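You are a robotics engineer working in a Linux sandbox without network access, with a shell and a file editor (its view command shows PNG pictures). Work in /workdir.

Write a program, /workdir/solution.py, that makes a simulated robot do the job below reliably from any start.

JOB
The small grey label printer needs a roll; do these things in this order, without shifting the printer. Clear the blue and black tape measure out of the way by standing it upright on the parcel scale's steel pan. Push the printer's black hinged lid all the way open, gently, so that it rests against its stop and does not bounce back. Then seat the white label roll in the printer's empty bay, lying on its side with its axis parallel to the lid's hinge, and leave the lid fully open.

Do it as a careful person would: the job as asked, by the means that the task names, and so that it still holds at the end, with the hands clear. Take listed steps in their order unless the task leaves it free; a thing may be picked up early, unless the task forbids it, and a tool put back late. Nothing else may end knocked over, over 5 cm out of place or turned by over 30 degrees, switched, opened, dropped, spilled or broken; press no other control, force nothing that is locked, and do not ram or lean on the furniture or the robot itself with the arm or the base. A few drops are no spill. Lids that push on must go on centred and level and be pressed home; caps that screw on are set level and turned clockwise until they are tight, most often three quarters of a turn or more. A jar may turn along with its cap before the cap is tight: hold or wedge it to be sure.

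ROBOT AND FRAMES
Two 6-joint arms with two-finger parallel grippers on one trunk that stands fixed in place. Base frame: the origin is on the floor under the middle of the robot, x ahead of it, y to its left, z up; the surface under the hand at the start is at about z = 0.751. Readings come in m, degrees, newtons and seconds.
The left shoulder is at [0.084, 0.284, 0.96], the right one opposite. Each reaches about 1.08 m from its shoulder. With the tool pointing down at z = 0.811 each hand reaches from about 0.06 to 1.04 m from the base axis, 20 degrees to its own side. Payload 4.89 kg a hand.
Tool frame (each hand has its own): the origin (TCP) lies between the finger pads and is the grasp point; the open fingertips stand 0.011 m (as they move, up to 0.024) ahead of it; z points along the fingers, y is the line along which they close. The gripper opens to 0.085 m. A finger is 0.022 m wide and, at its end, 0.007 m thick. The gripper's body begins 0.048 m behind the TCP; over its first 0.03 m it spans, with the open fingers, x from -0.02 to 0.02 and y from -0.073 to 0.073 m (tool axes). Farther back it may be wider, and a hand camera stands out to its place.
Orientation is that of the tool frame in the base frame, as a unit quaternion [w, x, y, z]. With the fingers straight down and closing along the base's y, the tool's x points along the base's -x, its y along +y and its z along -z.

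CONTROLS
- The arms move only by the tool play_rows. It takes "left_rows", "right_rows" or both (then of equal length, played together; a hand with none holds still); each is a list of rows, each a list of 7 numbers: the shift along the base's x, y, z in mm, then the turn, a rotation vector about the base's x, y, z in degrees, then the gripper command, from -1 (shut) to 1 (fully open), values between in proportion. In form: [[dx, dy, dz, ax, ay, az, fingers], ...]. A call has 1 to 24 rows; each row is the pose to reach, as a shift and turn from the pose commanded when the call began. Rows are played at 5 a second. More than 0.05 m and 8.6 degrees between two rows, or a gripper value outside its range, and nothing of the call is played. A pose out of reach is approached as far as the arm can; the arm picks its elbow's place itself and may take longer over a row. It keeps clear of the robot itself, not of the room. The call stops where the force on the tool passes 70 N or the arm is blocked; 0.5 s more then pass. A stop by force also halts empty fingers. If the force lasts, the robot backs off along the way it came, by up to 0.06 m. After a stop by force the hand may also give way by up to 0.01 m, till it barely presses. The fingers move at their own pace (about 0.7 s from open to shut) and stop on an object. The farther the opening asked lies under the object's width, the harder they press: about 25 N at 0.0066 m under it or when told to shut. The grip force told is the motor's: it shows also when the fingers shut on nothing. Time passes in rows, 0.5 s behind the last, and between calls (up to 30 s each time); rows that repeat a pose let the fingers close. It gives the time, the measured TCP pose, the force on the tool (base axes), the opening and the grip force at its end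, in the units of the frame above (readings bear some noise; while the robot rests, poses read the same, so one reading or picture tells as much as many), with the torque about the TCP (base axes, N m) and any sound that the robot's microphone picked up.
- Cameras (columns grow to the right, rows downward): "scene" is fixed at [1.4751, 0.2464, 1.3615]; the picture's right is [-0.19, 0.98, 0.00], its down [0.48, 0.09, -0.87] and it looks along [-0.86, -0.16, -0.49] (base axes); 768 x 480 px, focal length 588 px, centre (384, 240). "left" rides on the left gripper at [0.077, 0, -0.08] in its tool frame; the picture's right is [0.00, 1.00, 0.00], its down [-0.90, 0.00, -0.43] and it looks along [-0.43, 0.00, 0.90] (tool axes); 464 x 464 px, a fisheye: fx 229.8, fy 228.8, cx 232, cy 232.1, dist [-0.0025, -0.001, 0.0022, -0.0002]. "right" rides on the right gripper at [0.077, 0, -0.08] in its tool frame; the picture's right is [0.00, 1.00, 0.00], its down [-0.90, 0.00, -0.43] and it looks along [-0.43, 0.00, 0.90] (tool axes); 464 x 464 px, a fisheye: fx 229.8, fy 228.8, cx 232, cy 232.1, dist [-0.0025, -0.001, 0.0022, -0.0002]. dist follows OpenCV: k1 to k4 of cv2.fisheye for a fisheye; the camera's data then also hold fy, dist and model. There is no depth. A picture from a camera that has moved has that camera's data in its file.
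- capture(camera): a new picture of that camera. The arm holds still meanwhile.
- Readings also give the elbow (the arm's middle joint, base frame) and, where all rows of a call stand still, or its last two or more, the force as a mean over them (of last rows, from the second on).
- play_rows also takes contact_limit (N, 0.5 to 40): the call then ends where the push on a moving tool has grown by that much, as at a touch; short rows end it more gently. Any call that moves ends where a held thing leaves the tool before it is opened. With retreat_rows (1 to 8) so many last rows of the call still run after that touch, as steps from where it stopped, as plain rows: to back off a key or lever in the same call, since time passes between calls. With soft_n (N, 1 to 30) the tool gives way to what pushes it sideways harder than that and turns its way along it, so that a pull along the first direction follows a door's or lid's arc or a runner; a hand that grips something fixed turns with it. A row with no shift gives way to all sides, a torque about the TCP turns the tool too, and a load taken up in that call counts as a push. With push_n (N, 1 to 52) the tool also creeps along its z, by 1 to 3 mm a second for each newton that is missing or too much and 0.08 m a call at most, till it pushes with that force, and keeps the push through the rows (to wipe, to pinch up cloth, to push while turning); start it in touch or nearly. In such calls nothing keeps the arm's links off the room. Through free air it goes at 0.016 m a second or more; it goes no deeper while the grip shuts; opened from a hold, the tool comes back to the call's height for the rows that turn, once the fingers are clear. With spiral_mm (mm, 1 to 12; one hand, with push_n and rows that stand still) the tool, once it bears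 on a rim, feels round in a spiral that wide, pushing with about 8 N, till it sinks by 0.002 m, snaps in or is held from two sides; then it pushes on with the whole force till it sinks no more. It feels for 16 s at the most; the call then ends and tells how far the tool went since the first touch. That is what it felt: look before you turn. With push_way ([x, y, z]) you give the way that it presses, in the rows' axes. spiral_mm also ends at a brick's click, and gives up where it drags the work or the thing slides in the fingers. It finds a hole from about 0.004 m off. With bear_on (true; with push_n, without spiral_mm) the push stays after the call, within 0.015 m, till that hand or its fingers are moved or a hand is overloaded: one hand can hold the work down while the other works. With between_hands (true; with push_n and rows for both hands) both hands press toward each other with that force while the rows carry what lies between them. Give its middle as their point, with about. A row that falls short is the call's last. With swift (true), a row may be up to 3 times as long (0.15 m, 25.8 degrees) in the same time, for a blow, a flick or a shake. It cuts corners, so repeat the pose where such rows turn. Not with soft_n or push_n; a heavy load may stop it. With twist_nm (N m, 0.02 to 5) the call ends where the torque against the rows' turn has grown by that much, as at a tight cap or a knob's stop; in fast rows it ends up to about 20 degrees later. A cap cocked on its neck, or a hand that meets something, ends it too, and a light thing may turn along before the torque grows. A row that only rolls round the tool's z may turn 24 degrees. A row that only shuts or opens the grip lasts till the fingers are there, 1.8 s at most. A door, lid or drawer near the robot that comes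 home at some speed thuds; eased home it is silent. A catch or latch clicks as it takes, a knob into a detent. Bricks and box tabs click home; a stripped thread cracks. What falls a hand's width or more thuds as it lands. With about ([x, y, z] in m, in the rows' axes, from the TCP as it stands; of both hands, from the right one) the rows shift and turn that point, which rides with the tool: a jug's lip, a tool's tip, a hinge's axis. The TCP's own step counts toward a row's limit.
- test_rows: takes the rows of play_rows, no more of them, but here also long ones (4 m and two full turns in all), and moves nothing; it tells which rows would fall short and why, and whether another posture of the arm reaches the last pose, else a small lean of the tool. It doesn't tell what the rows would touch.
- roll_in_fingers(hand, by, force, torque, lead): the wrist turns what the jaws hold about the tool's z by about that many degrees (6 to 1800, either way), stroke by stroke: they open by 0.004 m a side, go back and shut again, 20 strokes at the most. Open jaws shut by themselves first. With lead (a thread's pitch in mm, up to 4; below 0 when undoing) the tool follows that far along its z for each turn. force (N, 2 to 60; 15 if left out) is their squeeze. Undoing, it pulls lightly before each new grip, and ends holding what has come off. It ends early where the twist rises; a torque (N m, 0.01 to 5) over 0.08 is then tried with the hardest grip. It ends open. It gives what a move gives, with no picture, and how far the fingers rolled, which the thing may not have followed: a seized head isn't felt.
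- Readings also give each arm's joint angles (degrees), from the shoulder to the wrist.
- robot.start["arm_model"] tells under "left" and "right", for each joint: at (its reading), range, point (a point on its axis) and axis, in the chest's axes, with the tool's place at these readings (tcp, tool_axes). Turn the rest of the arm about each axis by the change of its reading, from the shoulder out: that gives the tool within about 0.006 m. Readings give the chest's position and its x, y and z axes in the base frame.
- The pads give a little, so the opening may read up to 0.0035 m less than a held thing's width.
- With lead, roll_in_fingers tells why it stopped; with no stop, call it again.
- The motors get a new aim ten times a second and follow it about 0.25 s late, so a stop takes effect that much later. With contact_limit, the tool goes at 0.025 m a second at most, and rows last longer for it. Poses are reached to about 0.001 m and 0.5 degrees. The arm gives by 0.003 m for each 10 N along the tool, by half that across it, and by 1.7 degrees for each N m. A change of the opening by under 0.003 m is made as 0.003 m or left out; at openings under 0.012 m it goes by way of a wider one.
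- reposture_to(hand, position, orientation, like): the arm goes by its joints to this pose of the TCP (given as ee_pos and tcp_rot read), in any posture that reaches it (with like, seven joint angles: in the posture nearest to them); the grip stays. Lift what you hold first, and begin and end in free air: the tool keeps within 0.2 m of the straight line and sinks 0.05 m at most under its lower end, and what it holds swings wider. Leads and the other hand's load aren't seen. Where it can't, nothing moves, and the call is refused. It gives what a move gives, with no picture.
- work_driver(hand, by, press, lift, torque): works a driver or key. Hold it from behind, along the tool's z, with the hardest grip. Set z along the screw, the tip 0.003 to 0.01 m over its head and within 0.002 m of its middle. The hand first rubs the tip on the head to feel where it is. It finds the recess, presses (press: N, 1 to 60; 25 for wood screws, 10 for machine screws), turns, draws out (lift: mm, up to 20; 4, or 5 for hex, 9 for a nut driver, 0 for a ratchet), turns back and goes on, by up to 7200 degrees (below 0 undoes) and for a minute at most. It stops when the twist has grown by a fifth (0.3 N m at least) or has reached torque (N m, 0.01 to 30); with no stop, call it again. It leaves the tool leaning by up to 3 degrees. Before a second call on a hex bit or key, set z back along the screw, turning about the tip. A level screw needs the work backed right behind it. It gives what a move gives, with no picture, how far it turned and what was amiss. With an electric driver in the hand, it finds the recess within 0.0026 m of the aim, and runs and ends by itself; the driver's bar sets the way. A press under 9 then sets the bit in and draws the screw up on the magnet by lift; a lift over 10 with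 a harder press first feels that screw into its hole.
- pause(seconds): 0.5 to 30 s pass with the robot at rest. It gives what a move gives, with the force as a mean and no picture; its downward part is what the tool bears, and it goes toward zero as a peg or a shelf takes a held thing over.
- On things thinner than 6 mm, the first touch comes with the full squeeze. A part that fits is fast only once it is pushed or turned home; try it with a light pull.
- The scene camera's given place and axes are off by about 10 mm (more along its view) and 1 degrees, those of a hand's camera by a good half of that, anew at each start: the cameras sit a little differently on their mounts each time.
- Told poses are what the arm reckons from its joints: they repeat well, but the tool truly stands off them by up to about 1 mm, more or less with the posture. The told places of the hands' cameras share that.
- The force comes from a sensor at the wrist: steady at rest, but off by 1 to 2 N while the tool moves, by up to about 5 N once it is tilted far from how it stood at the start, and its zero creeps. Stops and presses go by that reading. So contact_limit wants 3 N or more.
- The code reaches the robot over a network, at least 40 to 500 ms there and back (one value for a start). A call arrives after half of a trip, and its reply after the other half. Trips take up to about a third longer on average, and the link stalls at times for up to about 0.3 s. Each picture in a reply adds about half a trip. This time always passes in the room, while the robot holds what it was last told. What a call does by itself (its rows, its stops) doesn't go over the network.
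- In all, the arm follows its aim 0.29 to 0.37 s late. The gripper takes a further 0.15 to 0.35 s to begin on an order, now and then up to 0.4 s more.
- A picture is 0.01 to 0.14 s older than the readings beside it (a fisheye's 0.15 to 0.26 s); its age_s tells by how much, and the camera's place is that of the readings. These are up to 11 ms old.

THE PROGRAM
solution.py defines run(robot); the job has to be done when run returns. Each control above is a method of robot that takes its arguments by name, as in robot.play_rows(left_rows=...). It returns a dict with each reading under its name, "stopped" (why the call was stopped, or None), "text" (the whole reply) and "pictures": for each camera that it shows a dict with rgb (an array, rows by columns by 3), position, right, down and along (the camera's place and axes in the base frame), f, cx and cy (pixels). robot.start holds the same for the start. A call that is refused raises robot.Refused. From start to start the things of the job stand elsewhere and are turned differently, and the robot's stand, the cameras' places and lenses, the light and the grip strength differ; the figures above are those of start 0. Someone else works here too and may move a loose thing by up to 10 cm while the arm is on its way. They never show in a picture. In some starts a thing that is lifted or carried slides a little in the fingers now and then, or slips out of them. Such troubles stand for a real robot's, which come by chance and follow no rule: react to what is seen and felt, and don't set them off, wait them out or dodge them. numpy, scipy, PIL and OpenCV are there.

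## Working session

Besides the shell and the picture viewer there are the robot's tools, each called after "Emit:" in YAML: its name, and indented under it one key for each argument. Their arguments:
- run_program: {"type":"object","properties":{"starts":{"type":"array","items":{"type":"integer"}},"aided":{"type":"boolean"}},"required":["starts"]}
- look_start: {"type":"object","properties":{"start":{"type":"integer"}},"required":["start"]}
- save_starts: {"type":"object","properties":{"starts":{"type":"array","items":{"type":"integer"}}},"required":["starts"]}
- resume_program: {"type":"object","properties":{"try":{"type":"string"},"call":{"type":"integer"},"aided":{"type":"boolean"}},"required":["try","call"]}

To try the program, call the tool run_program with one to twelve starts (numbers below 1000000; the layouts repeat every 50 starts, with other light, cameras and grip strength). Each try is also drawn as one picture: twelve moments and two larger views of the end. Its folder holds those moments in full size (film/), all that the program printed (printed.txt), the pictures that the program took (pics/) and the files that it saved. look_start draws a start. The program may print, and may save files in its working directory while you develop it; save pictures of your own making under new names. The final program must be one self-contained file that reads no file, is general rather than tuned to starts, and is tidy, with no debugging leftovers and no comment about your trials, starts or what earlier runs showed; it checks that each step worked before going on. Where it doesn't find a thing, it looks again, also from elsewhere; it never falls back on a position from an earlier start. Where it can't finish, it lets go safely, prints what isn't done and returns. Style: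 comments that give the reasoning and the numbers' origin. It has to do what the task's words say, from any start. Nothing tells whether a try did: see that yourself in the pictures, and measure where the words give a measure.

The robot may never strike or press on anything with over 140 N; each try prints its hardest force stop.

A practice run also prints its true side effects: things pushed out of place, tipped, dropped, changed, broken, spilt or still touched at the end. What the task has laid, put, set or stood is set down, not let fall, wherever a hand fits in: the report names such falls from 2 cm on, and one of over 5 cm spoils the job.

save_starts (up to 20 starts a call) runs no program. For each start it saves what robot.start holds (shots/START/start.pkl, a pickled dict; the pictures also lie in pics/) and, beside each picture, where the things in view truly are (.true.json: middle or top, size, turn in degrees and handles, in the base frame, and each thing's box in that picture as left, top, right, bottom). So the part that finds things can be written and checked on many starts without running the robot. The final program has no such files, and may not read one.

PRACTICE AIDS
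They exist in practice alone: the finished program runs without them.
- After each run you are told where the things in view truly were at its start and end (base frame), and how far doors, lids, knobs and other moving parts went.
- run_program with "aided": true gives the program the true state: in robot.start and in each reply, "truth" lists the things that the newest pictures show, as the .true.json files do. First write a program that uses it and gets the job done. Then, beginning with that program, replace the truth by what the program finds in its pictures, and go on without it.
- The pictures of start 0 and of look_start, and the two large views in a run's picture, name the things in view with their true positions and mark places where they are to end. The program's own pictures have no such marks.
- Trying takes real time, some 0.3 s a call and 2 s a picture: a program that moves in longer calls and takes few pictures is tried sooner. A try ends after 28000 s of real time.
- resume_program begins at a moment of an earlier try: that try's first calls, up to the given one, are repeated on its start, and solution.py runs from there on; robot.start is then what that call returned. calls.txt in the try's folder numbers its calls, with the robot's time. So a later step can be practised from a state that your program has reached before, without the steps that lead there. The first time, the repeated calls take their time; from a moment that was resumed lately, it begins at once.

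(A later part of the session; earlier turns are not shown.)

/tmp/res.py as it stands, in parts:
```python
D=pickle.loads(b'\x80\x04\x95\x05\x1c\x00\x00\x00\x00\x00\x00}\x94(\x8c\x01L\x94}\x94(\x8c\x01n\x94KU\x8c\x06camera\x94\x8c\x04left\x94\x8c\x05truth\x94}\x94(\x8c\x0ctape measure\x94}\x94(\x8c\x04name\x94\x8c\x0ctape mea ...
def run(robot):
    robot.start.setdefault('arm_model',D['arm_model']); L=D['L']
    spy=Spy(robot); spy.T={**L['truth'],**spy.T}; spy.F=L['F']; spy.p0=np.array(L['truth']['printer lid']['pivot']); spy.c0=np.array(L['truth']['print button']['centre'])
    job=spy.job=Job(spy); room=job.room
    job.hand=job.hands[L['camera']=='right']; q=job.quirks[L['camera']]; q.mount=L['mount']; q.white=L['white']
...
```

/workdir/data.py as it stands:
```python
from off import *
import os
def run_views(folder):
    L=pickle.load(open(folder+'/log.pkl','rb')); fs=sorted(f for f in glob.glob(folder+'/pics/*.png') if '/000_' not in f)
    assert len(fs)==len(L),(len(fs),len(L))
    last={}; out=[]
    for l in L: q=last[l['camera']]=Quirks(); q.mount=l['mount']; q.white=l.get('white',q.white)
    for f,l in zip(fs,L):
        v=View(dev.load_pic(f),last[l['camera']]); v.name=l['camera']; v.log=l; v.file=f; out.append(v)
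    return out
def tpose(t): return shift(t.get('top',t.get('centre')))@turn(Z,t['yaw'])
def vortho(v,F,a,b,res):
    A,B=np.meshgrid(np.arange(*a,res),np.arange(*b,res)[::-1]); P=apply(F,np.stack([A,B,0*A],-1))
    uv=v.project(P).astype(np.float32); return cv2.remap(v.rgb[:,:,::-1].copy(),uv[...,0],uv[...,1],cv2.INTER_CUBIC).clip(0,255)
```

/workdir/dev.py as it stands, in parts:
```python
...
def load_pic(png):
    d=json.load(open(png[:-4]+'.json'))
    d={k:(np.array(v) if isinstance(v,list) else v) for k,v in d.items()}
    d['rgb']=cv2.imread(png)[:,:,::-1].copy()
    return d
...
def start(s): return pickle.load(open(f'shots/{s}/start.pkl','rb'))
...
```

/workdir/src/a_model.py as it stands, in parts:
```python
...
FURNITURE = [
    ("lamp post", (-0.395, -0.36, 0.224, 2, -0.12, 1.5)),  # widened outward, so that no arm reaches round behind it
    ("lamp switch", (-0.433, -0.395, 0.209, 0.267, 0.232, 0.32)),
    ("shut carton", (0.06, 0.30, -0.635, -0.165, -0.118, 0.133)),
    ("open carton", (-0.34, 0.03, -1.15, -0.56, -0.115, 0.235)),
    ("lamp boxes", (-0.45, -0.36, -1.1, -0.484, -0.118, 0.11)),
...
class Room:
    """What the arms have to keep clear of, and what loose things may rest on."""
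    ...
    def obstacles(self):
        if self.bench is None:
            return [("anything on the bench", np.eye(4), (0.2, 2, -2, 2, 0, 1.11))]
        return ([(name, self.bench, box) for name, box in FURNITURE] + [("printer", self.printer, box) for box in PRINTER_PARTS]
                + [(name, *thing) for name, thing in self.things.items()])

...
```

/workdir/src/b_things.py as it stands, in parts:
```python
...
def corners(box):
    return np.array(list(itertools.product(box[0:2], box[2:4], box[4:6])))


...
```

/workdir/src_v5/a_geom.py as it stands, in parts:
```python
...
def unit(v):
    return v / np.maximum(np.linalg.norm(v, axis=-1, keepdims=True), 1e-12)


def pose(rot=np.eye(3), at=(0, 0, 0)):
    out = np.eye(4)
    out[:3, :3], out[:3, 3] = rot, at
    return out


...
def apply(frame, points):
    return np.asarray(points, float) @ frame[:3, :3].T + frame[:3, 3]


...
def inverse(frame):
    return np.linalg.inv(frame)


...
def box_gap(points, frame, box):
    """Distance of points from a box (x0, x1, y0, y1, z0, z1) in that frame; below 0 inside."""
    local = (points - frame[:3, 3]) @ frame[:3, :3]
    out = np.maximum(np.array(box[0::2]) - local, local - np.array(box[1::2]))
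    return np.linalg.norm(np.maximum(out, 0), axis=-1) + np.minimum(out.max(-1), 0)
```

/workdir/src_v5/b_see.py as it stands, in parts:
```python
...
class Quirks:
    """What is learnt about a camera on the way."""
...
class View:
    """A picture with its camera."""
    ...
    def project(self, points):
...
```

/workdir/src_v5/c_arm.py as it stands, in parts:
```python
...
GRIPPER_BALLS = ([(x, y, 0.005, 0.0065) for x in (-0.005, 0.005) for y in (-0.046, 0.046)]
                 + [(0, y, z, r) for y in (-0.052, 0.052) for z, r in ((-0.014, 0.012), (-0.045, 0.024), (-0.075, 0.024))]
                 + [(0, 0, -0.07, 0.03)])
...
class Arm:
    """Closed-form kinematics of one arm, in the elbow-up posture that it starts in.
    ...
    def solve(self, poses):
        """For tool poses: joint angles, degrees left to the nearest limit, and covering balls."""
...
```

Emit:
resume_program:
  try: "034_start120"
  call: 84
  aided: true

```text
start 120: the program ran to its end; ended at 511 s after 90 calls; force stops 0; side effects: none; picture: runs/039_start120/film.png
truly, at the start (base frame, m): tape measure middle [0.887, 0.256, 0.917], turned -84.0 degrees; scale platter top [0.828, -0.011, 0.82], turned 6.0 degrees; printer lid middle [0.886, 0.256, 0.878], turned to -0.0 degrees (shut 0.0, open 100.0); label roll middle [0.422, -0.167, 0.799], turned -1.0 degrees; bench lamp switch middle [0.49, 0.453, 1.153], turned to 8.0 degrees (shut -8.0, open 8.0); daylight lamp box middle [0.599, -0.317, 0.872], turned -84.0 degrees; short carton flap middle [0.855, -0.346, 1.056], turned to 120.0 degrees (shut 0.0, open 120.0); cleaning rag middle [0.378, 0.325, 0.761], its own corners [[0.234, 0.356, 0.76], [0.236, 0.354, 0.762], [0.488, 0.415, 0.762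], [0.488, 0.417, 0.76]], 52% lying open; print button middle [0.768, 0.289, 0.886], slid to -0.0 (shut 0.0, open 0.003); daylight lamp box middle [0.611, -0.451, 0.872], turned -79.0 degrees; printer switch middle [0.778, 0.2, 0.887], turned to -8.0 degrees (shut -8.0, open 8.0)
truly, at the end (base frame, m): tape measure middle [0.822, -0.015, 0.854], turned -132.0 degrees; scale platter top [0.828, -0.011, 0.82], turned 6.0 degrees; printer lid middle [0.958, 0.265, 0.938], turned to 100.0 degrees (shut 0.0, open 100.0); label roll middle [0.882, 0.254, 0.818], turned -84.0 degrees; printer switch middle [0.778, 0.2, 0.887], turned to -8.0 degrees (shut -8.0, open 8.0); print button middle [0.768, 0.289, 0.886], slid to -0.0 (shut 0.0, open 0.003); label printer middle [0.804, 0.248, 0.823], turned -84.0 degrees; parcel scale middle [0.831, -0.04, 0.791], turned 6.0 degrees; label printer cord middle [0.829, 0.4, 0.77]; label printer plug middle [0.803, 0.486, 0.832], turned 6.0 degrees; long carton flap middle [0.735, -0.625, 1.061], turned to 120.0 degrees (shut 0.0, open 120.0); daylight lamp box middle [0.611, -0.451, 0.872], turned -79.0 degrees; daylight lamp box middle [0.628, -0.585, 0.872], turned -88.0 degrees; tare button middle [0.908, -0.167, 0.808], slid to -0.0 (shut 0.0, open 0.003); daylight lamp box middle [0.599, -0.317, 0.872], turned -84.0 degrees
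truly, parts that move: printer lid turns from 0 (shut) to 100 (open) degrees: -0 at the start, -0 to 100 on the way, 100 at the end; bench lamp switch turns from -8 (shut) to 8 (open) degrees: 8 at the start, 8 to 8 on the way, 8 at the end; short carton flap turns from 0 (shut) to 120 (open) degrees: 120 at the start, 120 to 120 on the way, 120 at the end; print button slides from 0 (shut) to 3 (open) mm: -0 at the start, -0 to -0 on the way, -0 at the end; printer switch turns from -8 (shut) to 8 (open) degrees: -8 at the start, -8 to -8 on the way, -8 at the end; long carton flap turns from 0 (shut) to 120 (open) degrees: 120 at the start, 120 to 120 on the way, 120 at the end; long carton flap turns from 0 (shut) to 120 (open) degrees: 120 at the start, 120 to 120 on the way, 120 at the end; long carton flap turns from 0 (shut) to 120 (open) degrees: -0.2 at the start, -0.2 to -0.2 on the way, -0.2 at the end
```

```bash
cd /workdir && cat runs/039*/notes.txt | cut -c1-220
```

```text
#2 0s glimpse roll at [-0.569 -0.374 -0.078] up [0. 0. 1.] merit [1.93] err [-2.5 -1.  -0.5] 0.9 tilt 0
#7 0s found roll at [-0.567 -0.374 -0.078] up [0. 0. 1.] merit [1.84 1.86 1.85] err [-0.3 -0.2 -0.5] 0.4 tilt 0
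#9 0s near roll at [-0.566 -0.374 -0.078] up [0. 0. 1.] merit [1.78] err [ 0.4 -0.7 -0.5] 0.7 tilt 0
#12 253s grip lid 100.0 [0. 0. 0.] [0. 0. 0.] F [-0.9  0.6 -0.1] gap 0.0794 12.0
drop at [-0.1154 -0.0315  0.0876]
#18 287s TROUBLE the load has slipped out of the fingers lid 99.9 [0. 1. 0.] [0. 0. 0.] F [ 0.3  0.9 -0.4] gap 0.0851
#20 0s check err at rib [ 1.  -0.2 -0.5] 0.02 lid 99.9 59 101.0
#23 0s check err at rib [ 1.  -0.2 -0.5] 0.02 lid 99.9 60 100.5
#25 0s check err at rib [ 1.  -0.2 -0.5] 0.02 lid 99.9 59 101.0
#25 0s bay roll at [-0.067  0.014 -0.037] up [-1. -0. -0.] merit [2.2  0.86 1.75] err [-0.9 -0.9  3.3] -1.8 tilt 77 0
#27 0s check err at rib [ 1.  -0.2 -0.5] 0.02 lid 99.9 60 100.5
#29 0s near roll at [-0.066  0.014 -0.039] up [-1. -0. -0.] merit [1.46] err [-0.  -0.8  1.6] -3.7 tilt 77
#34 323s grip lid 100.0 [0. 1. 0.] [0. 0. 0.] F [ 5.2 -0.5  0.1] gap 0.0847 18.6967
#36 326s TROUBLE the fingers did not get round the roll lid 100.0 [0. 1. 0.] [0. 0. 0.] F [0.9 0.9 0.8] gap 0.0851
#38 0s check err at rib [ 1.  -0.2 -0.5] 0.02 lid 100.0 60 100.0
#41 0s check err at rib [ 1.  -0.2 -0.5] 0.02 lid 100.0 60 102.0
#43 0s check err at rib [ 1.  -0.2 -0.5] 0.02 lid 100.0 60 100.5
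#43 0s bay roll at [-0.067  0.014 -0.038] up [ 1. -0. -0.] merit [1.6  1.45 1.78] err [-0.9 -0.9  2.5] -0.7 tilt 77 0
#45 0s check err at rib [ 1.  -0.2 -0.5] 0.02 lid 100.0 60 100.5
#48 0s near roll at [-0.066  0.013 -0.039] up [ 1. -0. -0.] merit [1.5] err [-0.4 -1.1  1.2] -4.3 tilt 77
   #51 ['the left forearm leant on something, up to 70 N', 'hardest press of base, trunk or arm so far: 70 N', 'stops so far: 1', 'stopped in row 11 (left hand): the arm was blocked (forearm on something outside)']
   #52 ['the left forearm leant on something, up to 53 N', 'hardest press of base, trunk or arm so far: 70 N', 'stops so far: 1']
   #53 ['the left forearm leant on something, up to 59 N', 'hardest press of base, trunk or arm so far: 70 N', 'stops so far: 1']
#53 374s grip lid 100.0 [0. 1. 0.] [0. 0. 0.] F [3.7 3.8 5.4] gap 0.079 16.5408
   #54 ['the left forearm leant on something, up to 75 N', 'hardest press of base, trunk or arm so far: 70 N', 'stops so far: 2', 'stopped in row 4 (left hand): the arm was blocked (forearm on something outside)']
   #55 ['the left forearm leant on something, up to 37 N', 'hardest press of base, trunk or arm so far: 70 N', 'stops so far: 2']
   #56 ['hardest press of base, trunk or arm so far: 70 N', 'stops so far: 2']
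#58 420s down lid 100.0 [0. 1. 0.] [0. 0. 0.] F [ 0.7  2.5 -4.1] gap 0.079 0.0029
   #59 ['hardest press of base, trunk or arm so far: 70 N', 'stops so far: 2']
   #60 ['hardest press of base, trunk or arm so far: 70 N', 'stops so far: 2']
   #61 ['hardest press of base, trunk or arm so far: 70 N', 'stops so far: 2']
#62 0s check err at rib [ 1.  -0.2 -0.5] 0.02 lid 100.0 60 101.0
   #63 ['hardest press of base, trunk or arm so far: 70 N', 'stops so far: 2']
#64 0s glimpse roll at [-0.553 -0.093 -0.078] up [0. 0. 1.] merit [1.89] err [ 0.2 -1.1 -0.5] -0.6 tilt 67
   #65 ['hardest press of base, trunk or arm so far: 70 N', 'stops so far: 2']
   #66 ['hardest press of base, trunk or arm so far: 70 N', 'stops so far: 2']
   #68 ['hardest press of base, trunk or arm so far: 70 N', 'stops so far: 2']
#69 0s found roll at [-0.554 -0.093 -0.078] up [0. 0. 1.] merit [1.87 2.05 1.92] err [ 0.3 -0.6 -0.5] -1.2 tilt 67
   #70 ['hardest press of base, trunk or arm so far: 70 N', 'stops so far: 2']
#71 0s near roll at [-0.554 -0.093 -0.078] up [0. 0. 1.] merit [1.96] err [ 0.5 -0.5 -0.5] -0.8 tilt 67
   #72 ['hardest press of base, trunk or arm so far: 70 N', 'stops so far: 2']
   #73 ['hardest press of base, trunk or arm so far: 70 N', 'stops so far: 2']
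   #74 ['hardest press of base, trunk or arm so far: 70 N', 'stops so far: 2']
#74 458s grip lid 100.0 [0. 1. 0.] [0. 0. 0.] F [0.5 0.7 0.3] gap 0.079 18.0
   #75 ['hardest press of base, trunk or arm so far: 70 N', 'stops so far: 2']
   #76 ['hardest press of base, trunk or arm so far: 70 N', 'stops so far: 2']
   #77 ['hardest press of base, trunk or arm so far: 70 N', 'stops so far: 2']
   #78 ['hardest press of base, trunk or arm so far: 70 N', 'stops so far: 2']
   #79 ['hardest press of base, trunk or arm so far: 70 N', 'stops so far: 2']
   #80 ['hardest press of base, trunk or arm so far: 70 N', 'stops so far: 2']
#80 491s seat lid 100.0 [0. 1. 0.] [0. 0. 0.] F [ 1.1  1.1 -2.7] gap 0.079 0.0012
   #81 ['hardest press of base, trunk or arm so far: 70 N', 'stops so far: 2']
   #82 ['hardest press of base, trunk or arm so far: 70 N', 'stops so far: 2']
   #83 ['hardest press of base, trunk or arm so far: 70 N', 'stops so far: 2']
   #84 ['hardest press of base, trunk or arm so far: 70 N', 'stops so far: 2']
#85 0s check err at rib [ 1.  -0.2 -0.5] 0.02 lid 100.0 60 100.5
   #86 ['hardest press of base, trunk or arm so far: 70 N', 'stops so far: 2']
   #87 ['hardest press of base, trunk or arm so far: 70 N', 'stops so far: 2']
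#88 0s check err at rib [ 1.  -0.2 -0.5] 0.02 lid 100.0 60 101.0
   #89 ['hardest press of base, trunk or arm so far: 70 N', 'stops so far: 2']
#90 0s check err at rib [ 1.  -0.2 -0.5] 0.02 lid 100.0 58 100.0
#90 0s bay roll at [-0.066  0.    -0.059] up [0. 0. 1.] merit [0.7  1.4  0.66] err [-2.5  0.6 -0.5] 0.4 tilt 54 1
#90 0s end lid 100.0 [0. 1. 0.] [0. 0. 0.] F [-0.2  1.2  0.2] gap 0.0836
```

```bash
cd /workdir && cat off.py && cat > t68.py <<'EOF'
from data import *
run='runs/039_start120'
C=pickle.load(open(run+'/calls.pkl','rb')); L=pickle.load(open(run+'/log.pkl','rb'))
l=[x for x in L if x['n']<=51][-1]
st=dev.start(20); arm=Arm(st,'left')
room=Room(); room.printer,room.bench,room.pan,room.things=l['printer'],l['bench'],l['pan'],l['things']
for n,name,k,r in C:
    if 46<=n<=56 or 28<=n<=36:
        if name=='capture': continue
        P=pose(Rotation.from_quat(np.roll(r['left_tcp_rot'],-1)).as_matrix(),r['left_ee_pos'])
        q,sp,c,rad=arm.solve(P)
        out=[]
        for nm,f,b in room.obstacles():
            g=box_gap(c[0],f,b)-rad; g[:len(GRIPPER_BALLS)]=9
            out.append((round(g.min(),4),nm,int(g.argmin()),apply(inverse(room.bench),c[0,g.argmin()]).round(3).tolist()))
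        print(n,name,{a:b for a,b in k.items() if 'rows' not in a},q[0].round(1),r['left_joint angles'],sorted(out)[:2])
EOF
python3 t68.py; ls runs/039_start120/film | head -20
```

```text
import dev,time,glob,pickle
exec(''.join(open('src/%s.py'%n).read() for n in ['a_geom','a_model','b_see','b_printer']+(['b_things'] if glob.glob('src/b_things.py') else [])+['c_arm','d_move','e_plan','f_job']))
class Rb: pass
def mock(s):
    r=Rb(); r.start=dev.start(s); j=Job(r); F=j.room.printer=j.room.bench=dev.true_frame(s)
    h=j.hand=j.hands[s in(13,19)]; h.other.pose=shift((0.42,0.5*np.sign(h.other.arm.base[1]),1.24))@DOWN
    return j,h,F
def why(h,poses,touching=()):
    poses=np.asarray(poses).reshape(-1,4,4); q,sp,c,rad=h.arm.solve(poses); out=[((sp.min()-4)*.002,'joint',sp.argmin())]
    for name,fr,box in h.room.obstacles():
        k=11*(name in touching); g=box_gap(c[:,k:],fr,box)-rad[k:]; i=np.unravel_index(g.argmin(),g.shape); out.append((g.min(),name+':ball%d'%(i[1]+k),i[0]))
    return ['%.0f %s p%d'%(1000*g,n,i) for g,n,i in sorted(out)[:2]]
28 play_rows {} [  7.8  59.4  28.9  82.2 107.5 145.1] [7.8, 59.5, 0.0, 28.8, 82.1, 107.4, 145.2] [(np.float64(0.0163), 'lid', 11, [-0.015, -0.1, 0.139]), (np.float64(0.0275), 'lamp switch', 28, [-0.455, 0.146, 0.301])]
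30 play_rows {} [  8.1  57.2  33.9  86.5 107.9 141.7] [8.1, 57.3, 0.0, 33.8, 86.4, 108.0, 141.7] [(np.float64(0.0244), 'lid', 11, [-0.024, -0.104, 0.137]), (np.float64(0.0295), 'lamp switch', 29, [-0.444, 0.141, 0.312])]
31 play_rows {'contact_limit': 4.0} [  6.9  56.9  42.   94.7 108.  140.6] [6.9, 56.8, 0.0, 42.2, 94.8, 108.0, 140.5] [(np.float64(0.0083), 'lid', 11, [-0.022, -0.086, 0.086]), (np.float64(0.0203), 'lamp switch', 29, [-0.444, 0.151, 0.303])]
32 play_rows {'contact_limit': 4.5} [  6.8  57.   42.6  95.4 108.  140.7] [6.8, 57.1, 0.0, 42.5, 95.3, 108.0, 140.6] [(np.float64(0.0073), 'lid', 11, [-0.022, -0.085, 0.081]), (np.float64(0.0197), 'lamp switch', 29, [-0.444, 0.151, 0.302])]
33 play_rows {'contact_limit': 4.5} [  6.8  56.9  43.4  96.4 108.7 140.7] [6.8, 56.9, 0.0, 43.5, 96.5, 108.6, 140.6] [(np.float64(0.0067), 'lid', 11, [-0.023, -0.084, 0.077]), (np.float64(0.0202), 'lamp switch', 29, [-0.445, 0.151, 0.301])]
34 play_rows {'contact_limit': 4.5} [  6.8  56.9  43.7  96.8 108.6 140.3] [6.8, 56.8, 0.0, 43.7, 96.8, 108.6, 140.3] [(np.float64(0.0072), 'lid', 11, [-0.023, -0.084, 0.077]), (np.float64(0.0202), 'lamp switch', 29, [-0.445, 0.151, 0.301])]
35 play_rows {} [  6.8  56.9  43.6  96.7 108.6 140.3] [6.8, 56.8, 0.0, 43.7, 96.8, 108.6, 140.3] [(np.float64(0.0072), 'lid', 11, [-0.023, -0.084, 0.077]), (np.float64(0.0202), 'lamp switch', 29, [-0.445, 0.151, 0.301])]
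36 play_rows {} [  8.   56.7  34.9  87.4 107.9 141. ] [8.0, 56.6, 0.0, 35.1, 87.5, 107.9, 141.0] [(np.float64(0.0264), 'lid', 11, [-0.026, -0.104, 0.137]), (np.float64(0.0293), 'lamp switch', 29, [-0.446, 0.142, 0.315])]
46 play_rows {} [ 19.5  36.1  68.7 107.5 105.5  40.3] [19.4, 36.1, 0.0, 68.8, 107.5, 105.5, 40.3] [(np.float64(0.1271), 'lamp switch', 34, [-0.488, 0.065, 0.382]), (np.float64(0.145), 'lamp post', 35, [-0.471, 0.056, 0.376])]
47 play_rows {} [  7.8  59.8  28.4  81.7 107.4 146.3] [7.8, 59.7, 0.0, 28.5, 81.8, 107.4, 146.2] [(np.float64(0.0138), 'lid', 11, [-0.013, -0.099, 0.137]), (np.float64(0.0274), 'lamp switch', 28, [-0.453, 0.146, 0.299])]
49 play_rows {} [  7.1  58.5  30.7  83.5 105.5 148. ] [7.1, 58.5, 0.0, 30.6, 83.4, 105.5, 147.9] [(np.float64(0.0115), 'lid', 11, [-0.011, -0.091, 0.141]), (np.float64(0.0228), 'lamp switch', 28, [-0.457, 0.152, 0.307])]
50 play_rows {'contact_limit': 4.0} [  6.4  57.4  41.6  93.8 105.7 146.9] [6.3, 57.6, 0.0, 41.4, 93.6, 105.7, 146.8] [(np.float64(0.0001), 'lid', 11, [-0.015, -0.079, 0.081]), (np.float64(0.0168), 'lamp switch', 29, [-0.442, 0.154, 0.3])]
51 play_rows {'contact_limit': 4.5} [  6.7  57.5  42.   94.5 106.  147.1] [6.8, 57.4, 0.0, 42.0, 94.5, 106.1, 147.1] [(np.float64(0.0008), 'lid', 11, [-0.016, -0.084, 0.08]), (np.float64(0.0196), 'lamp switch', 29, [-0.442, 0.151, 0.299])]
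52 play_rows {'contact_limit': 4.5} [  6.4  57.5  42.5  94.8 105.8 147.1] [6.2, 57.5, 0.0, 42.5, 94.9, 105.7, 146.9] [(np.float64(-0.001), 'lid', 11, [-0.015, -0.078, 0.075]), (np.float64(0.0166), 'lamp switch', 29, [-0.442, 0.154, 0.298])]
53 play_rows {} [  6.4  57.5  42.3  94.9 106.2 147. ] [6.3, 57.5, 0.0, 42.5, 95.1, 106.1, 146.9] [(np.float64(-0.0018), 'lid', 11, [-0.014, -0.078, 0.076]), (np.float64(0.0167), 'lamp switch', 29, [-0.441, 0.154, 0.298])]
54 play_rows {} [  6.4  57.2  42.4  94.7 105.7 146.9] [6.4, 57.2, 0.0, 42.3, 94.7, 105.7, 146.9] [(np.float64(0.0004), 'lid', 11, [-0.015, -0.079, 0.081]), (np.float64(0.0169), 'lamp switch', 29, [-0.443, 0.154, 0.301])]
55 play_rows {'contact_limit': 5} [ 29.   23.8  70.5  68.8 129.2  68.6] [29.0, 23.8, 0.0, 70.4, 68.6, 129.2, 68.6] [(np.float64(0.1966), 'bench', 18, [-0.946, 0.134, 0.083]), (np.float64(0.2153), 'lamp post', 37, [-0.536, 0.012, 0.455])]
56 play_rows {'contact_limit': 5} [ 35.6  51.7  68.5  55.6 107.1  -7.8] [35.6, 51.7, 0.0, 68.5, 55.5, 107.1, -7.8] [(np.float64(0.0477), 'bench', 12, [-0.473, -0.232, -0.033]), (np.float64(0.0917), 'scale', 15, [-0.443, -0.285, 0.038])]
00_222s.png
01_234s.png
02_280s.png
03_295s.png
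04_313s.png
05_334s.png
06_376s.png
07_397s.png
08_418s.png
09_444s.png
10_504s.png
11_511s.png
```

View /workdir/runs/039_start120/film.png

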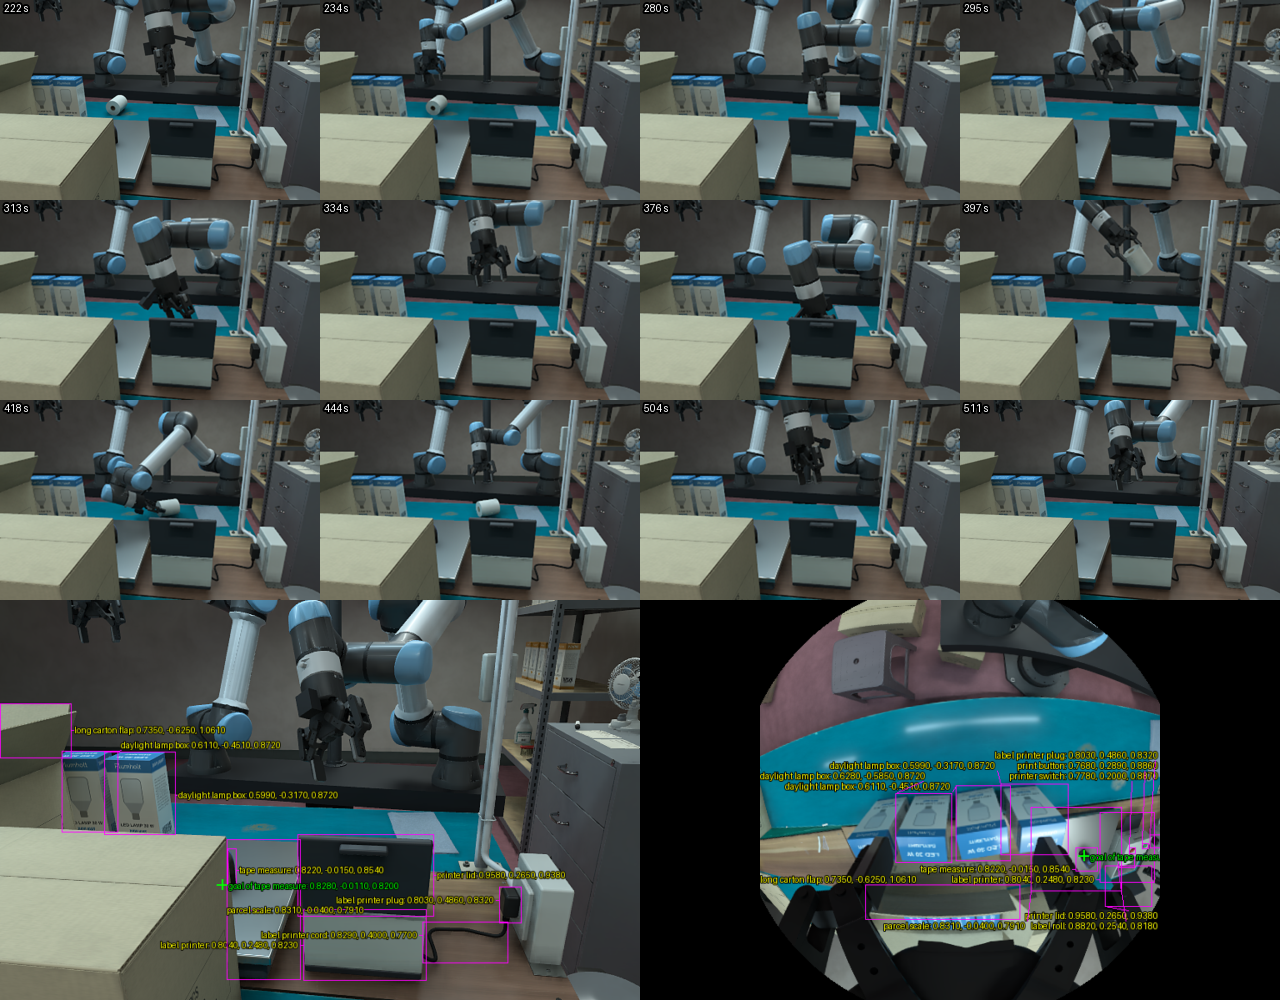

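```bash
cd /workdir && cat > t69.py <<'EOF'
from data import *
run='runs/039_start120'
C=pickle.load(open(run+'/calls.pkl','rb')); L=pickle.load(open(run+'/log.pkl','rb'))
l=[x for x in L if x['n']<=51][-1]
st=dev.start(20); arm=Arm(st,'left'); print(arm.out,arm.base,arm.upper,arm.fore,st['chest position'])
r=[c for c in C if c[0]==53][0][3]
print(r['text'][:1500]); 
P=pose(Rotation.from_quat(np.roll(r['left_tcp_rot'],-1)).as_matrix(),r['left_ee_pos'])
q,sp,c,rad=arm.solve(P)
print(c[0,24:31].round(3)); print(l['truth']['bench lamp switch']); print(l['bench'],l['F'])
print(apply(inverse(l['bench']),l['truth']['bench lamp switch']['centre']))
print(os.listdir(run+'/pics')[:5])
v=View(dev.load_pic(glob.glob('runs/034_start120/pics/000_scene.png')[0]),Quirks())
im=cv2.imread(run+'/film/06_376s.png'); print(im.shape); s=2; k=im.shape[1]/768; im=cv2.resize(im,None,fx=s,fy=s,interpolation=cv2.INTER_CUBIC)
for b,ra in zip(c[0,18:],rad[18:]):
    p=v.project(b)*s*k; cv2.circle(im,tuple(int(x) for x in p),int(s*k*ra*v.focal[0]/np.linalg.norm(b-v.eye)),(0,0,255),1)
for p in corners(FURNITURE[1][1]):
    cv2.circle(im,tuple(int(x) for x in v.project(apply(l['bench'],p))*s*k),2,(0,255,0),-1)
cv2.imwrite('m.png',im[:int(600*k),int(500*k):int(1400*k)])
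EOF
python3 t69.py; grep -l "leant" runs/*/notes.txt
```

```text
[ 0.     -0.138  -0.007  -0.0069 -0.1339 -0.134 ] [0.0599 0.42   0.96  ] 0.4250175405228541 0.3920865654624053 [-0.0001, -0.0, 0.96]
time_s: 374.5
left_ee_pos: [0.872, 0.2625, 0.8811]
left_tcp_rot: [-0.127, 0.929, -0.339, -0.074]
left_force: [3.3, 4.2, 5.4]
left_mean force: [2.41, 3.45, 4.26]
left_ft_torque: [0.09, -0.16, -0.06]
left_finger_gap: 0.079
left_finger_force: 35.1
left_joint angles: [6.3, 57.5, 0.0, 42.5, 95.1, 106.1, 146.9]
left_elbow: [0.416, 0.374, 1.1881]
right_ee_pos: [0.4197, -0.5013, 1.2397]
right_tcp_rot: [-0.001, 0.001, 1.0, 0.0]
right_force: [0.5, 0.4, -0.3]
right_mean force: [0.43, 0.29, -0.37]
right_ft_torque: [-0.05, 0.07, -0.01]
right_finger_gap: 0.0851
right_finger_force: 0.1
right_joint angles: [-33.7, -17.8, 0.0, 90.4, 72.5, 90.1, -33.6]
right_elbow: [-0.0441, -0.3421, 1.365]
left joints allow a turn about the tool's z of: [320.0, -20.0]
the left forearm leant on something, up to 59 N
chest position: [-0.0003, -0.0013, 0.9601]
chest axes: [[1.0, 0.0, 0.0004], [0.0, 1.0, 0.0016], [-0.0004, -0.0016, 1.0]]
hardest press of base, trunk or arm so far: 70 N
stops so far: 1
[[0.401 0.243 1.188]
 [0.416 0.38  1.188]
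 [0.435 0.378 1.185]
 [0.455 0.375 1.181]
 [0.474 0.373 1.178]
 [0.493 0.37  1.175]
 [0.512 0.368 1.171]]
{'name': 'bench lamp switch', 'centre': [0.49, 0.453, 1.153], 'moves': 'turns', 'axis': [-0.1, 0.99, 0.0], 'pivot': [0.493, 0.454, 1.152], 'now': 8.0, 'shut_open': [-8.0, 8.0]}
[[ 0.9948 -0.1015  0.      0.9476]
 [ 0.1015  0.9948  0.      0.2619]
 [ 0.      0.      1.      0.8765]
 [ 0.      0.      0.      1.    ]] [[ 0.9945 -0.1043  0.      0.9473]
 [ 0.1043  0.9945  0.      0.2623]
 [ 0.      0.      1.      0.877 ]
 [ 0.      0.      0.      1.    ]]
[-0.4359  0.2365  0.2765]
['162_left.png', '184_left.json', '130_left.json', '184_left.png', '156_left.json']
(400, 640, 3)
runs/021_start35/notes.txt
runs/039_start120/notes.txt
```

View /workdir/m.png

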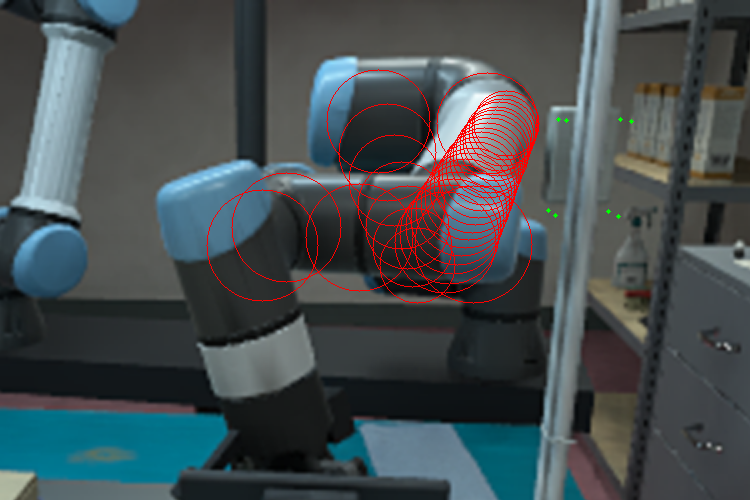

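```bash
cd /workdir && grep leant runs/021_start35/notes.txt | cut -c1-200; cat > t70.py <<'EOF'
from data import *
import collections
best=collections.defaultdict(list); perrun={}
for run in sorted(glob.glob('runs/0[123]*')):
    if not os.path.exists(run+'/calls.pkl') or not os.path.exists(run+'/log.pkl'): continue
    try:
        C=pickle.load(open(run+'/calls.pkl','rb')); L=pickle.load(open(run+'/log.pkl','rb')); F=L[-1]['F']; side=L[-1]['camera']
    except Exception as e: continue
    if F is None: continue
    s=int(run.split('start')[1])%50
    arm=Arm(dev.start(0),side)
    for n,name,k,r in C:
        if name=='capture': continue
        P=pose(Rotation.from_quat(np.roll(r[side+'_tcp_rot'],-1)).as_matrix(),r[side+'_ee_pos'])
        q,sp,c,rad=arm.solve(P)
        for nm,b in FURNITURE[:2]:
            g=box_gap(c[0],F,b)-rad; i=int(g.argmin())
            if g.min()<0.025: best[nm,i].append((round(1000*g.min(),1),'HIT' if 'leant' in r['text'] else '',run[5:].replace('start',''),n,round(apply(inverse(F),c[0,i])[2],3)))
            perrun[run[5:]]=min(perrun.get(run[5:],1e3),round(1000*g.min()))
for k in sorted(best): print(k,[tuple(x if isinstance(x,(str,int)) else float(x) for x in e) for e in sorted(best[k])[:3]])
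print({k:v for k,v in perrun.items() if v<25})
EOF
python3 t70.py
```

```text
   #39 stopped in row 3 (left hand): the arm was blocked (forearm on something outside); the commanded pose is now the measured one ['the left forearm leant on something, up to 76 N', 'hardest press o
('lamp post', 35) [(22.9, '', '033_108', 45, 0.337), (22.9, '', '033_108', 46, 0.337), (23.0, '', '033_108', 44, 0.341)]
('lamp post', 36) [(23.6, '', '024_7', 44, 0.338), (23.6, '', '028_7', 68, 0.322), (23.7, '', '033_108', 43, 0.346)]
('lamp switch', 7) [(-1.1, '', '034_127', 1, 0.317)]
('lamp switch', 8) [(5.7, '', '031_77', 1, 0.331)]
('lamp switch', 12) [(14.9, '', '031_60', 1, 0.35)]
('lamp switch', 28) [(20.4, '', '028_74', 31, 0.313), (20.7, '', '028_74', 29, 0.307), (20.8, '', '028_74', 30, 0.307)]
('lamp switch', 29) [(15.6, 'HIT', '039_120', 52, 0.298), (15.7, 'HIT', '039_120', 53, 0.298), (15.8, 'HIT', '039_120', 50, 0.3)]
('lamp switch', 30) [(4.7, '', '033_4', 111, 0.234), (5.1, '', '022_4', 124, 0.251), (5.1, '', '033_4', 110, 0.231)]
('lamp switch', 31) [(7.2, '', '033_4', 113, 0.277), (7.8, '', '033_4', 108, 0.273), (9.4, '', '024_4', 107, 0.273)]
('lamp switch', 32) [(20.5, '', '031_60', 102, 0.318), (22.0, '', '032_10', 105, 0.315), (22.1, '', '028_10', 124, 0.314)]
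('lamp switch', 34) [(12.6, '', '023_0', 48, 0.332), (13.1, '', '023_0', 47, 0.332), (13.2, '', '023_0', 49, 0.333)]
('lamp switch', 35) [(1.6, '', '033_4', 51, 0.286), (2.3, '', '033_4', 50, 0.286), (2.5, '', '024_4', 67, 0.286)]
('lamp switch', 36) [(9.3, '', '024_7', 44, 0.338), (9.4, '', '028_7', 69, 0.303), (9.9, '', '033_108', 44, 0.332)]
('lamp switch', 37) [(14.0, '', '033_4', 54, 0.259), (14.7, '', '034_117', 54, 0.306), (14.9, '', '024_4', 70, 0.259)]
('lamp switch', 38) [(19.9, '', '031_10', 60, 0.263)]
{'022_start3': 13, '022_start35': 21, '022_start4': 5, '023_start0': 13, '023_start2': 13, '023_start27': 9, '023_start3': 14, '023_start31': 6, '024_start10': 9, '024_start14': 7, '024_start18': 13, '024_start20': 11, '024_start4': 3, '024_start54': 3, '024_start7': 5, '025_start14': 6, '025_start18': 13, '025_start20': 10, '028_start10': 8, '028_start14': 7, '028_start23': 14, '028_start55': 11, '028_start7': 5, '028_start74': 6, '028_start84': 11, '031_start10': 9, '031_start4': 15, '031_start57': 8, '031_start60': 9, '031_start7': 5, '031_start77': 6, '032_start10': 9, '032_start4': 15, '033_start102': 12, '033_start103': 15, '033_start105': 11, '033_start106': 19, '033_start108': 9, '033_start111': 8, '033_start115': 9, '033_start4': 2, '034_start116': 11, '034_start117': 12, '034_start118': 12, '034_start120': 10, '034_start124': 7, '034_start125': 16, '034_start127': -1, '034_start128': 11, '039_start120': 16}
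```

```bash
cd /workdir && cat > t71.py <<'EOF'
from data import *
import collections
b=FURNITURE[1][1]
pts=np.array([(u,b[2],z) for u in np.linspace(b[0],b[1],12) for z in np.linspace(b[4],b[5],25)]+[(b[0],v,z) for v in np.linspace(b[2],b[3],12) for z in np.linspace(b[4],b[5],25)])
env={}; 
for run in sorted(glob.glob('runs/0[0123]*')):
    if not os.path.exists(run+'/calls.pkl') or not os.path.exists(run+'/log.pkl'): continue
    try:
        C=pickle.load(open(run+'/calls.pkl','rb')); L=pickle.load(open(run+'/log.pkl','rb')); F=L[-1]['F']; side=L[-1]['camera']
    except Exception as e: continue
    if F is None: continue
    arm=Arm(dev.start(0),side)
    for n,name,k,r in C:
        if name=='capture': continue
        P=pose(Rotation.from_quat(np.roll(r[side+'_tcp_rot'],-1)).as_matrix(),r[side+'_ee_pos'])
        q,sp,c,rad=arm.solve(P); e,w=c[0,25],c[0,45]; a=unit(w-e); D=apply(F,pts)-e; al=D@a; R=D-al[:,None]*a; ra=np.linalg.norm(R,axis=1)
        if ra.min()>0.075: continue
        hit='leant' in r['text']; row={}
        for x,y,z in zip(al,ra,R[:,2]):
            kx=int(round(x/0.005))*5
            if y<row.get(kx,(9,))[0]: row[kx]=(round(float(y),4),run[5:].replace('start',''),n,round(float(z),3))
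        if hit: print('HIT',run,n,{k:round(1000*v[0]) for k,v in sorted(row.items()) if v[0]<0.066})
        elif '039' not in run or n<50:
            for kx,v in row.items(): env[kx]=min(env.get(kx,(9,)),v)
for k in sorted(env): 
    if env[k][0]<0.07: print(k,env[k])
EOF
python3 t71.py
```

```text
HIT runs/039_start120 50 {70: 55, 75: 55, 80: 56, 85: 57, 90: 58, 95: 59, 100: 60, 105: 62, 110: 63, 115: 64}
HIT runs/039_start120 51 {70: 58, 75: 57, 80: 59, 85: 60, 90: 61, 95: 62, 100: 63, 105: 65, 110: 66}
HIT runs/039_start120 52 {70: 55, 75: 54, 80: 56, 85: 57, 90: 58, 95: 59, 100: 60, 105: 62, 110: 62, 115: 64}
HIT runs/039_start120 53 {70: 55, 75: 54, 80: 56, 85: 57, 90: 58, 95: 59, 100: 60, 105: 62, 110: 62, 115: 64}
HIT runs/039_start120 54 {70: 57, 75: 55, 80: 56, 85: 57, 90: 58, 95: 59, 100: 60, 105: 62, 110: 63, 115: 64}
40 (0.0662, '024_14', 28, -0.001)
45 (0.066, '024_14', 29, -0.001)
50 (0.0597, '028_74', 30, 0.005)
55 (0.0593, '028_74', 31, -0.0)
60 (0.0602, '028_74', 31, -0.0)
65 (0.0601, '039_120', 49, -0.001)
70 (0.0593, '039_120', 32, 0.014)
75 (0.0576, '039_120', 32, -0.0)
80 (0.0548, '025_14', 136, -0.007)
85 (0.0554, '025_14', 136, -0.01)
90 (0.0563, '025_14', 136, -0.005)
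95 (0.0518, '024_54', 90, 0.007)
100 (0.0435, '033_4', 111, 0.002)
105 (0.0435, '033_4', 111, -0.001)
110 (0.0452, '022_4', 123, 0.0)
115 (0.046, '033_4', 113, -0.001)
120 (0.0475, '033_4', 113, 0.006)
125 (0.0493, '033_4', 113, 0.002)
130 (0.0511, '033_4', 113, 0.009)
135 (0.0525, '033_4', 113, 0.001)
140 (0.0547, '033_4', 113, 0.001)
145 (0.0558, '033_4', 113, 0.0)
150 (0.058, '033_4', 113, -0.0)
155 (0.0618, '034_120', 102, -0.003)
160 (0.0643, '031_60', 102, -0.008)
165 (0.0653, '031_60', 102, 0.0)
170 (0.0664, '031_60', 102, -0.007)
175 (0.0583, '033_108', 45, -0.026)
180 (0.0487, '033_108', 45, -0.024)
185 (0.044, '024_7', 46, -0.015)
190 (0.043, '024_54', 47, 0.01)
195 (0.0409, '033_4', 51, 0.004)
200 (0.0406, '033_4', 51, 0.001)
205 (0.0414, '033_4', 51, -0.008)
210 (0.043, '033_4', 51, -0.005)
215 (0.0444, '033_4', 51, -0.007)
220 (0.0457, '033_4', 51, -0.009)
225 (0.0473, '033_4', 51, -0.006)
230 (0.0487, '033_4', 51, -0.008)
235 (0.05, '024_7', 44, -0.013)
240 (0.0516, '033_4', 51, -0.007)
245 (0.053, '033_4', 51, -0.009)
250 (0.055, '028_7', 69, -0.006)
255 (0.0559, '028_7', 69, -0.006)
260 (0.0568, '028_7', 69, -0.007)
265 (0.0577, '028_7', 69, -0.007)
270 (0.0587, '033_105', 49, -0.006)
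275 (0.0597, '034_117', 54, -0.003)
280 (0.0605, '033_105', 49, -0.004)
285 (0.0613, '033_105', 49, -0.006)
290 (0.0622, '033_105', 49, -0.007)
295 (0.0649, '034_117', 54, -0.019)
300 (0.067, '031_10', 60, -0.007)
465 (0.0621, '023_27', 81, 0.049)
470 (0.0554, '023_27', 81, 0.045)
475 (0.0494, '031_77', 111, 0.04)
480 (0.042, '023_27', 81, 0.032)
485 (0.0347, '023_27', 81, 0.028)
490 (0.0287, '023_27', 81, 0.023)
495 (0.0228, '023_27', 81, 0.018)
500 (0.0199, '023_27', 81, 0.016)
505 (0.0148, '024_18', 99, 0.012)
510 (0.0062, '024_18', 99, 0.005)
515 (0.0062, '024_18', 99, 0.005)
520 (0.0095, '024_18', 98, 0.008)
525 (0.0066, '036_120', 262, 0.005)
530 (0.0017, '036_120', 262, 0.0)
535 (0.0194, '036_120', 262, 0.002)
540 (0.0199, '036_120', 262, 0.005)
545 (0.0209, '036_120', 262, 0.008)
550 (0.0152, '035_120', 143, -0.014)
555 (0.0143, '035_120', 143, -0.013)
560 (0.0126, '035_120', 143, -0.011)
565 (0.0118, '035_120', 143, -0.01)
570 (0.0103, '035_120', 143, -0.008)
575 (0.0097, '035_120', 143, -0.007)
580 (0.0087, '035_120', 143, -0.005)
585 (0.0084, '035_120', 143, -0.004)
590 (0.0082, '035_120', 143, -0.003)
595 (0.0222, '035_120', 143, -0.02)
600 (0.0295, '036_120', 74, -0.0)
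605 (0.0305, '036_120', 74, -0.007)
610 (0.0364, '036_120', 74, -0.02)
615 (0.0459, '036_120', 74, -0.033)
620 (0.0518, '036_120', 75, -0.025)
625 (0.0508, '028_69', 10, 0.043)
630 (0.0417, '028_69', 10, 0.034)
635 (0.0332, '028_69', 10, 0.024)
640 (0.0238, '028_69', 10, 0.012)
645 (0.0202, '028_69', 10, 0.003)
650 (0.0226, '028_69', 10, 0.004)
655 (0.0275, '028_69', 10, 0.006)
660 (0.0324, '028_69', 10, 0.007)
665 (0.0374, '028_69', 10, 0.009)
670 (0.0424, '028_69', 10, 0.011)
690 (0.0683, '034_119', 10, 0.06)
700 (0.0661, '023_13', 10, 0.058)
705 (0.0672, '023_13', 10, 0.059)
710 (0.0696, '023_13', 10, 0.061)
715 (0.0653, '024_19', 54, 0.059)
720 (0.0553, '024_19', 54, 0.05)
725 (0.0454, '024_19', 54, 0.041)
730 (0.0322, '024_19', 54, 0.029)
735 (0.0329, '024_19', 54, 0.03)
740 (0.0349, '024_19', 54, 0.032)
745 (0.0375, '024_19', 54, 0.034)
750 (0.0405, '024_19', 54, 0.036)
755 (0.0438, '024_19', 54, 0.038)
760 (0.0474, '024_19', 54, 0.04)
```

```bash
cd /workdir && cp -r src src_v6 && python3 - <<'EOF'
import glob,pickle,re,collections
c=collections.Counter()
for f in glob.glob('runs/*/calls.pkl'):
    try:
        for n,name,k,r in pickle.load(open(f,'rb')):
            if r.get('stopped'): c[re.sub(r'-?\d+\.?\d*','#',r['stopped'])[:170]]+=1
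    except Exception as e: pass
for k,v in c.most_common(): print(v,k)
EOF
cat t52.py; ls -t t*.py | head -30 | tr '\n' ' '; grep -l "lid_sweeps" t*.py
```

```text
559 stopped in row # (left hand): the force on the tool changed by as much as was asked; the commanded pose now lies on the row's line, as far along as the tool got
45 stopped in row # (right hand): the force on the tool changed by as much as was asked; the commanded pose now lies on the row's line, as far along as the tool got
21 stopped in row # (left hand): the held thing left the tool; the commanded pose is now the measured one
2 stopped in row # (left hand): the arm was blocked (forearm on something outside); the commanded pose is now the measured one
from data import *
import sys
from multiprocessing import Pool
def drop(j,rng):
    room=j.room; F=room.printer
    while True:
        a=apply(F,(-0.06,0,0)); b=room.pan[:3,3]-0.04*F[:3,0]
        p=a+rng.uniform(0.1,0.9)*(b-a)+rng.normal(size=3)*0.035
        rest=Tape.rests[rng.choice(5,p=[.1,.35,.35,.1,.1])]
        for _ in range(6):
            f=turn(Z,rng.uniform(0,360))@rest; p[2]=room.floor(p)+Tape.height(f); f[:3,3]=p
            if p[2]>F[2,3]-0.07: break
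            if room.clearance(apply(f,Tape.case)+0.004*Z).min()>0: return f
def one(s):
  out=[]
  for k in range(2):
    rng=np.random.default_rng(s*10+k); res=[]
    j,h,F=mock(s); T=dev.truth(s); room=j.room
    room.pan=tpose(T['scale platter']); room.things['scale']=room.pan,SCALE
    tape0=drop(j,rng)
    for h in (h,):
        j.hand=h; h.pose=h.aim=shift((0.5,0.2*np.sign(h.arm.base[1]),1.15))@DOWN; h.other.pose=shift((0.3,0.5*np.sign(h.other.arm.base[1]),1.24))@DOWN
        tape=tape0; r=''
        for n in range(3):
            j.remember(j.tape,tape); G=list(tape_grasps(tape))
            p=j.plan(j.tape,G,tape_placings,0.002) or (not j.plan(j.tape,G,tape_stopovers,0.002) and j.plan(j.tape,G,tape_placings,-0.005))
            if p: r+='U'; break
            p=j.plan(j.tape,G,tape_stopovers,0.002) or j.plan(j.tape,G,tape_stopovers,-0.005)
            if not p:
                R=h.room_left(np.array([g[1] for g in G]),[Tape.name]).reshape(-1,3).min(1); g=G[R.argmax()]
                r+='-%s w%d'%(why(h,g[1],[Tape.name]),g[2][1]*1000); break
            r+='s'; tape=p[3]
        res.append(r)
        if r[-1]=='U': break
    out.append('%s %s %s'%('/'.join(res),(apply(inverse(F),tape0[:3,3])[:2]*100).round(),'flat' if abs(tape0[2,1])>.9 else 'rim'))
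  return s,out
if __name__=='__main__':
  with Pool(2) as p:
    for l in p.imap(one,eval(sys.argv[1])): print(*l,flush=True)
t71.py t70.py t69.py t68.py t67.py t66.py t65.py t64.py t63.py t62.py t61.py t60.py t59.py t58.py t52.py t56.py t57.py t55.py t54.py t53.py t51.py t50.py t49.py t48.py tapeset.py t47.py t46.py t45.py t44.py t43.py t12.py
t46.py
```

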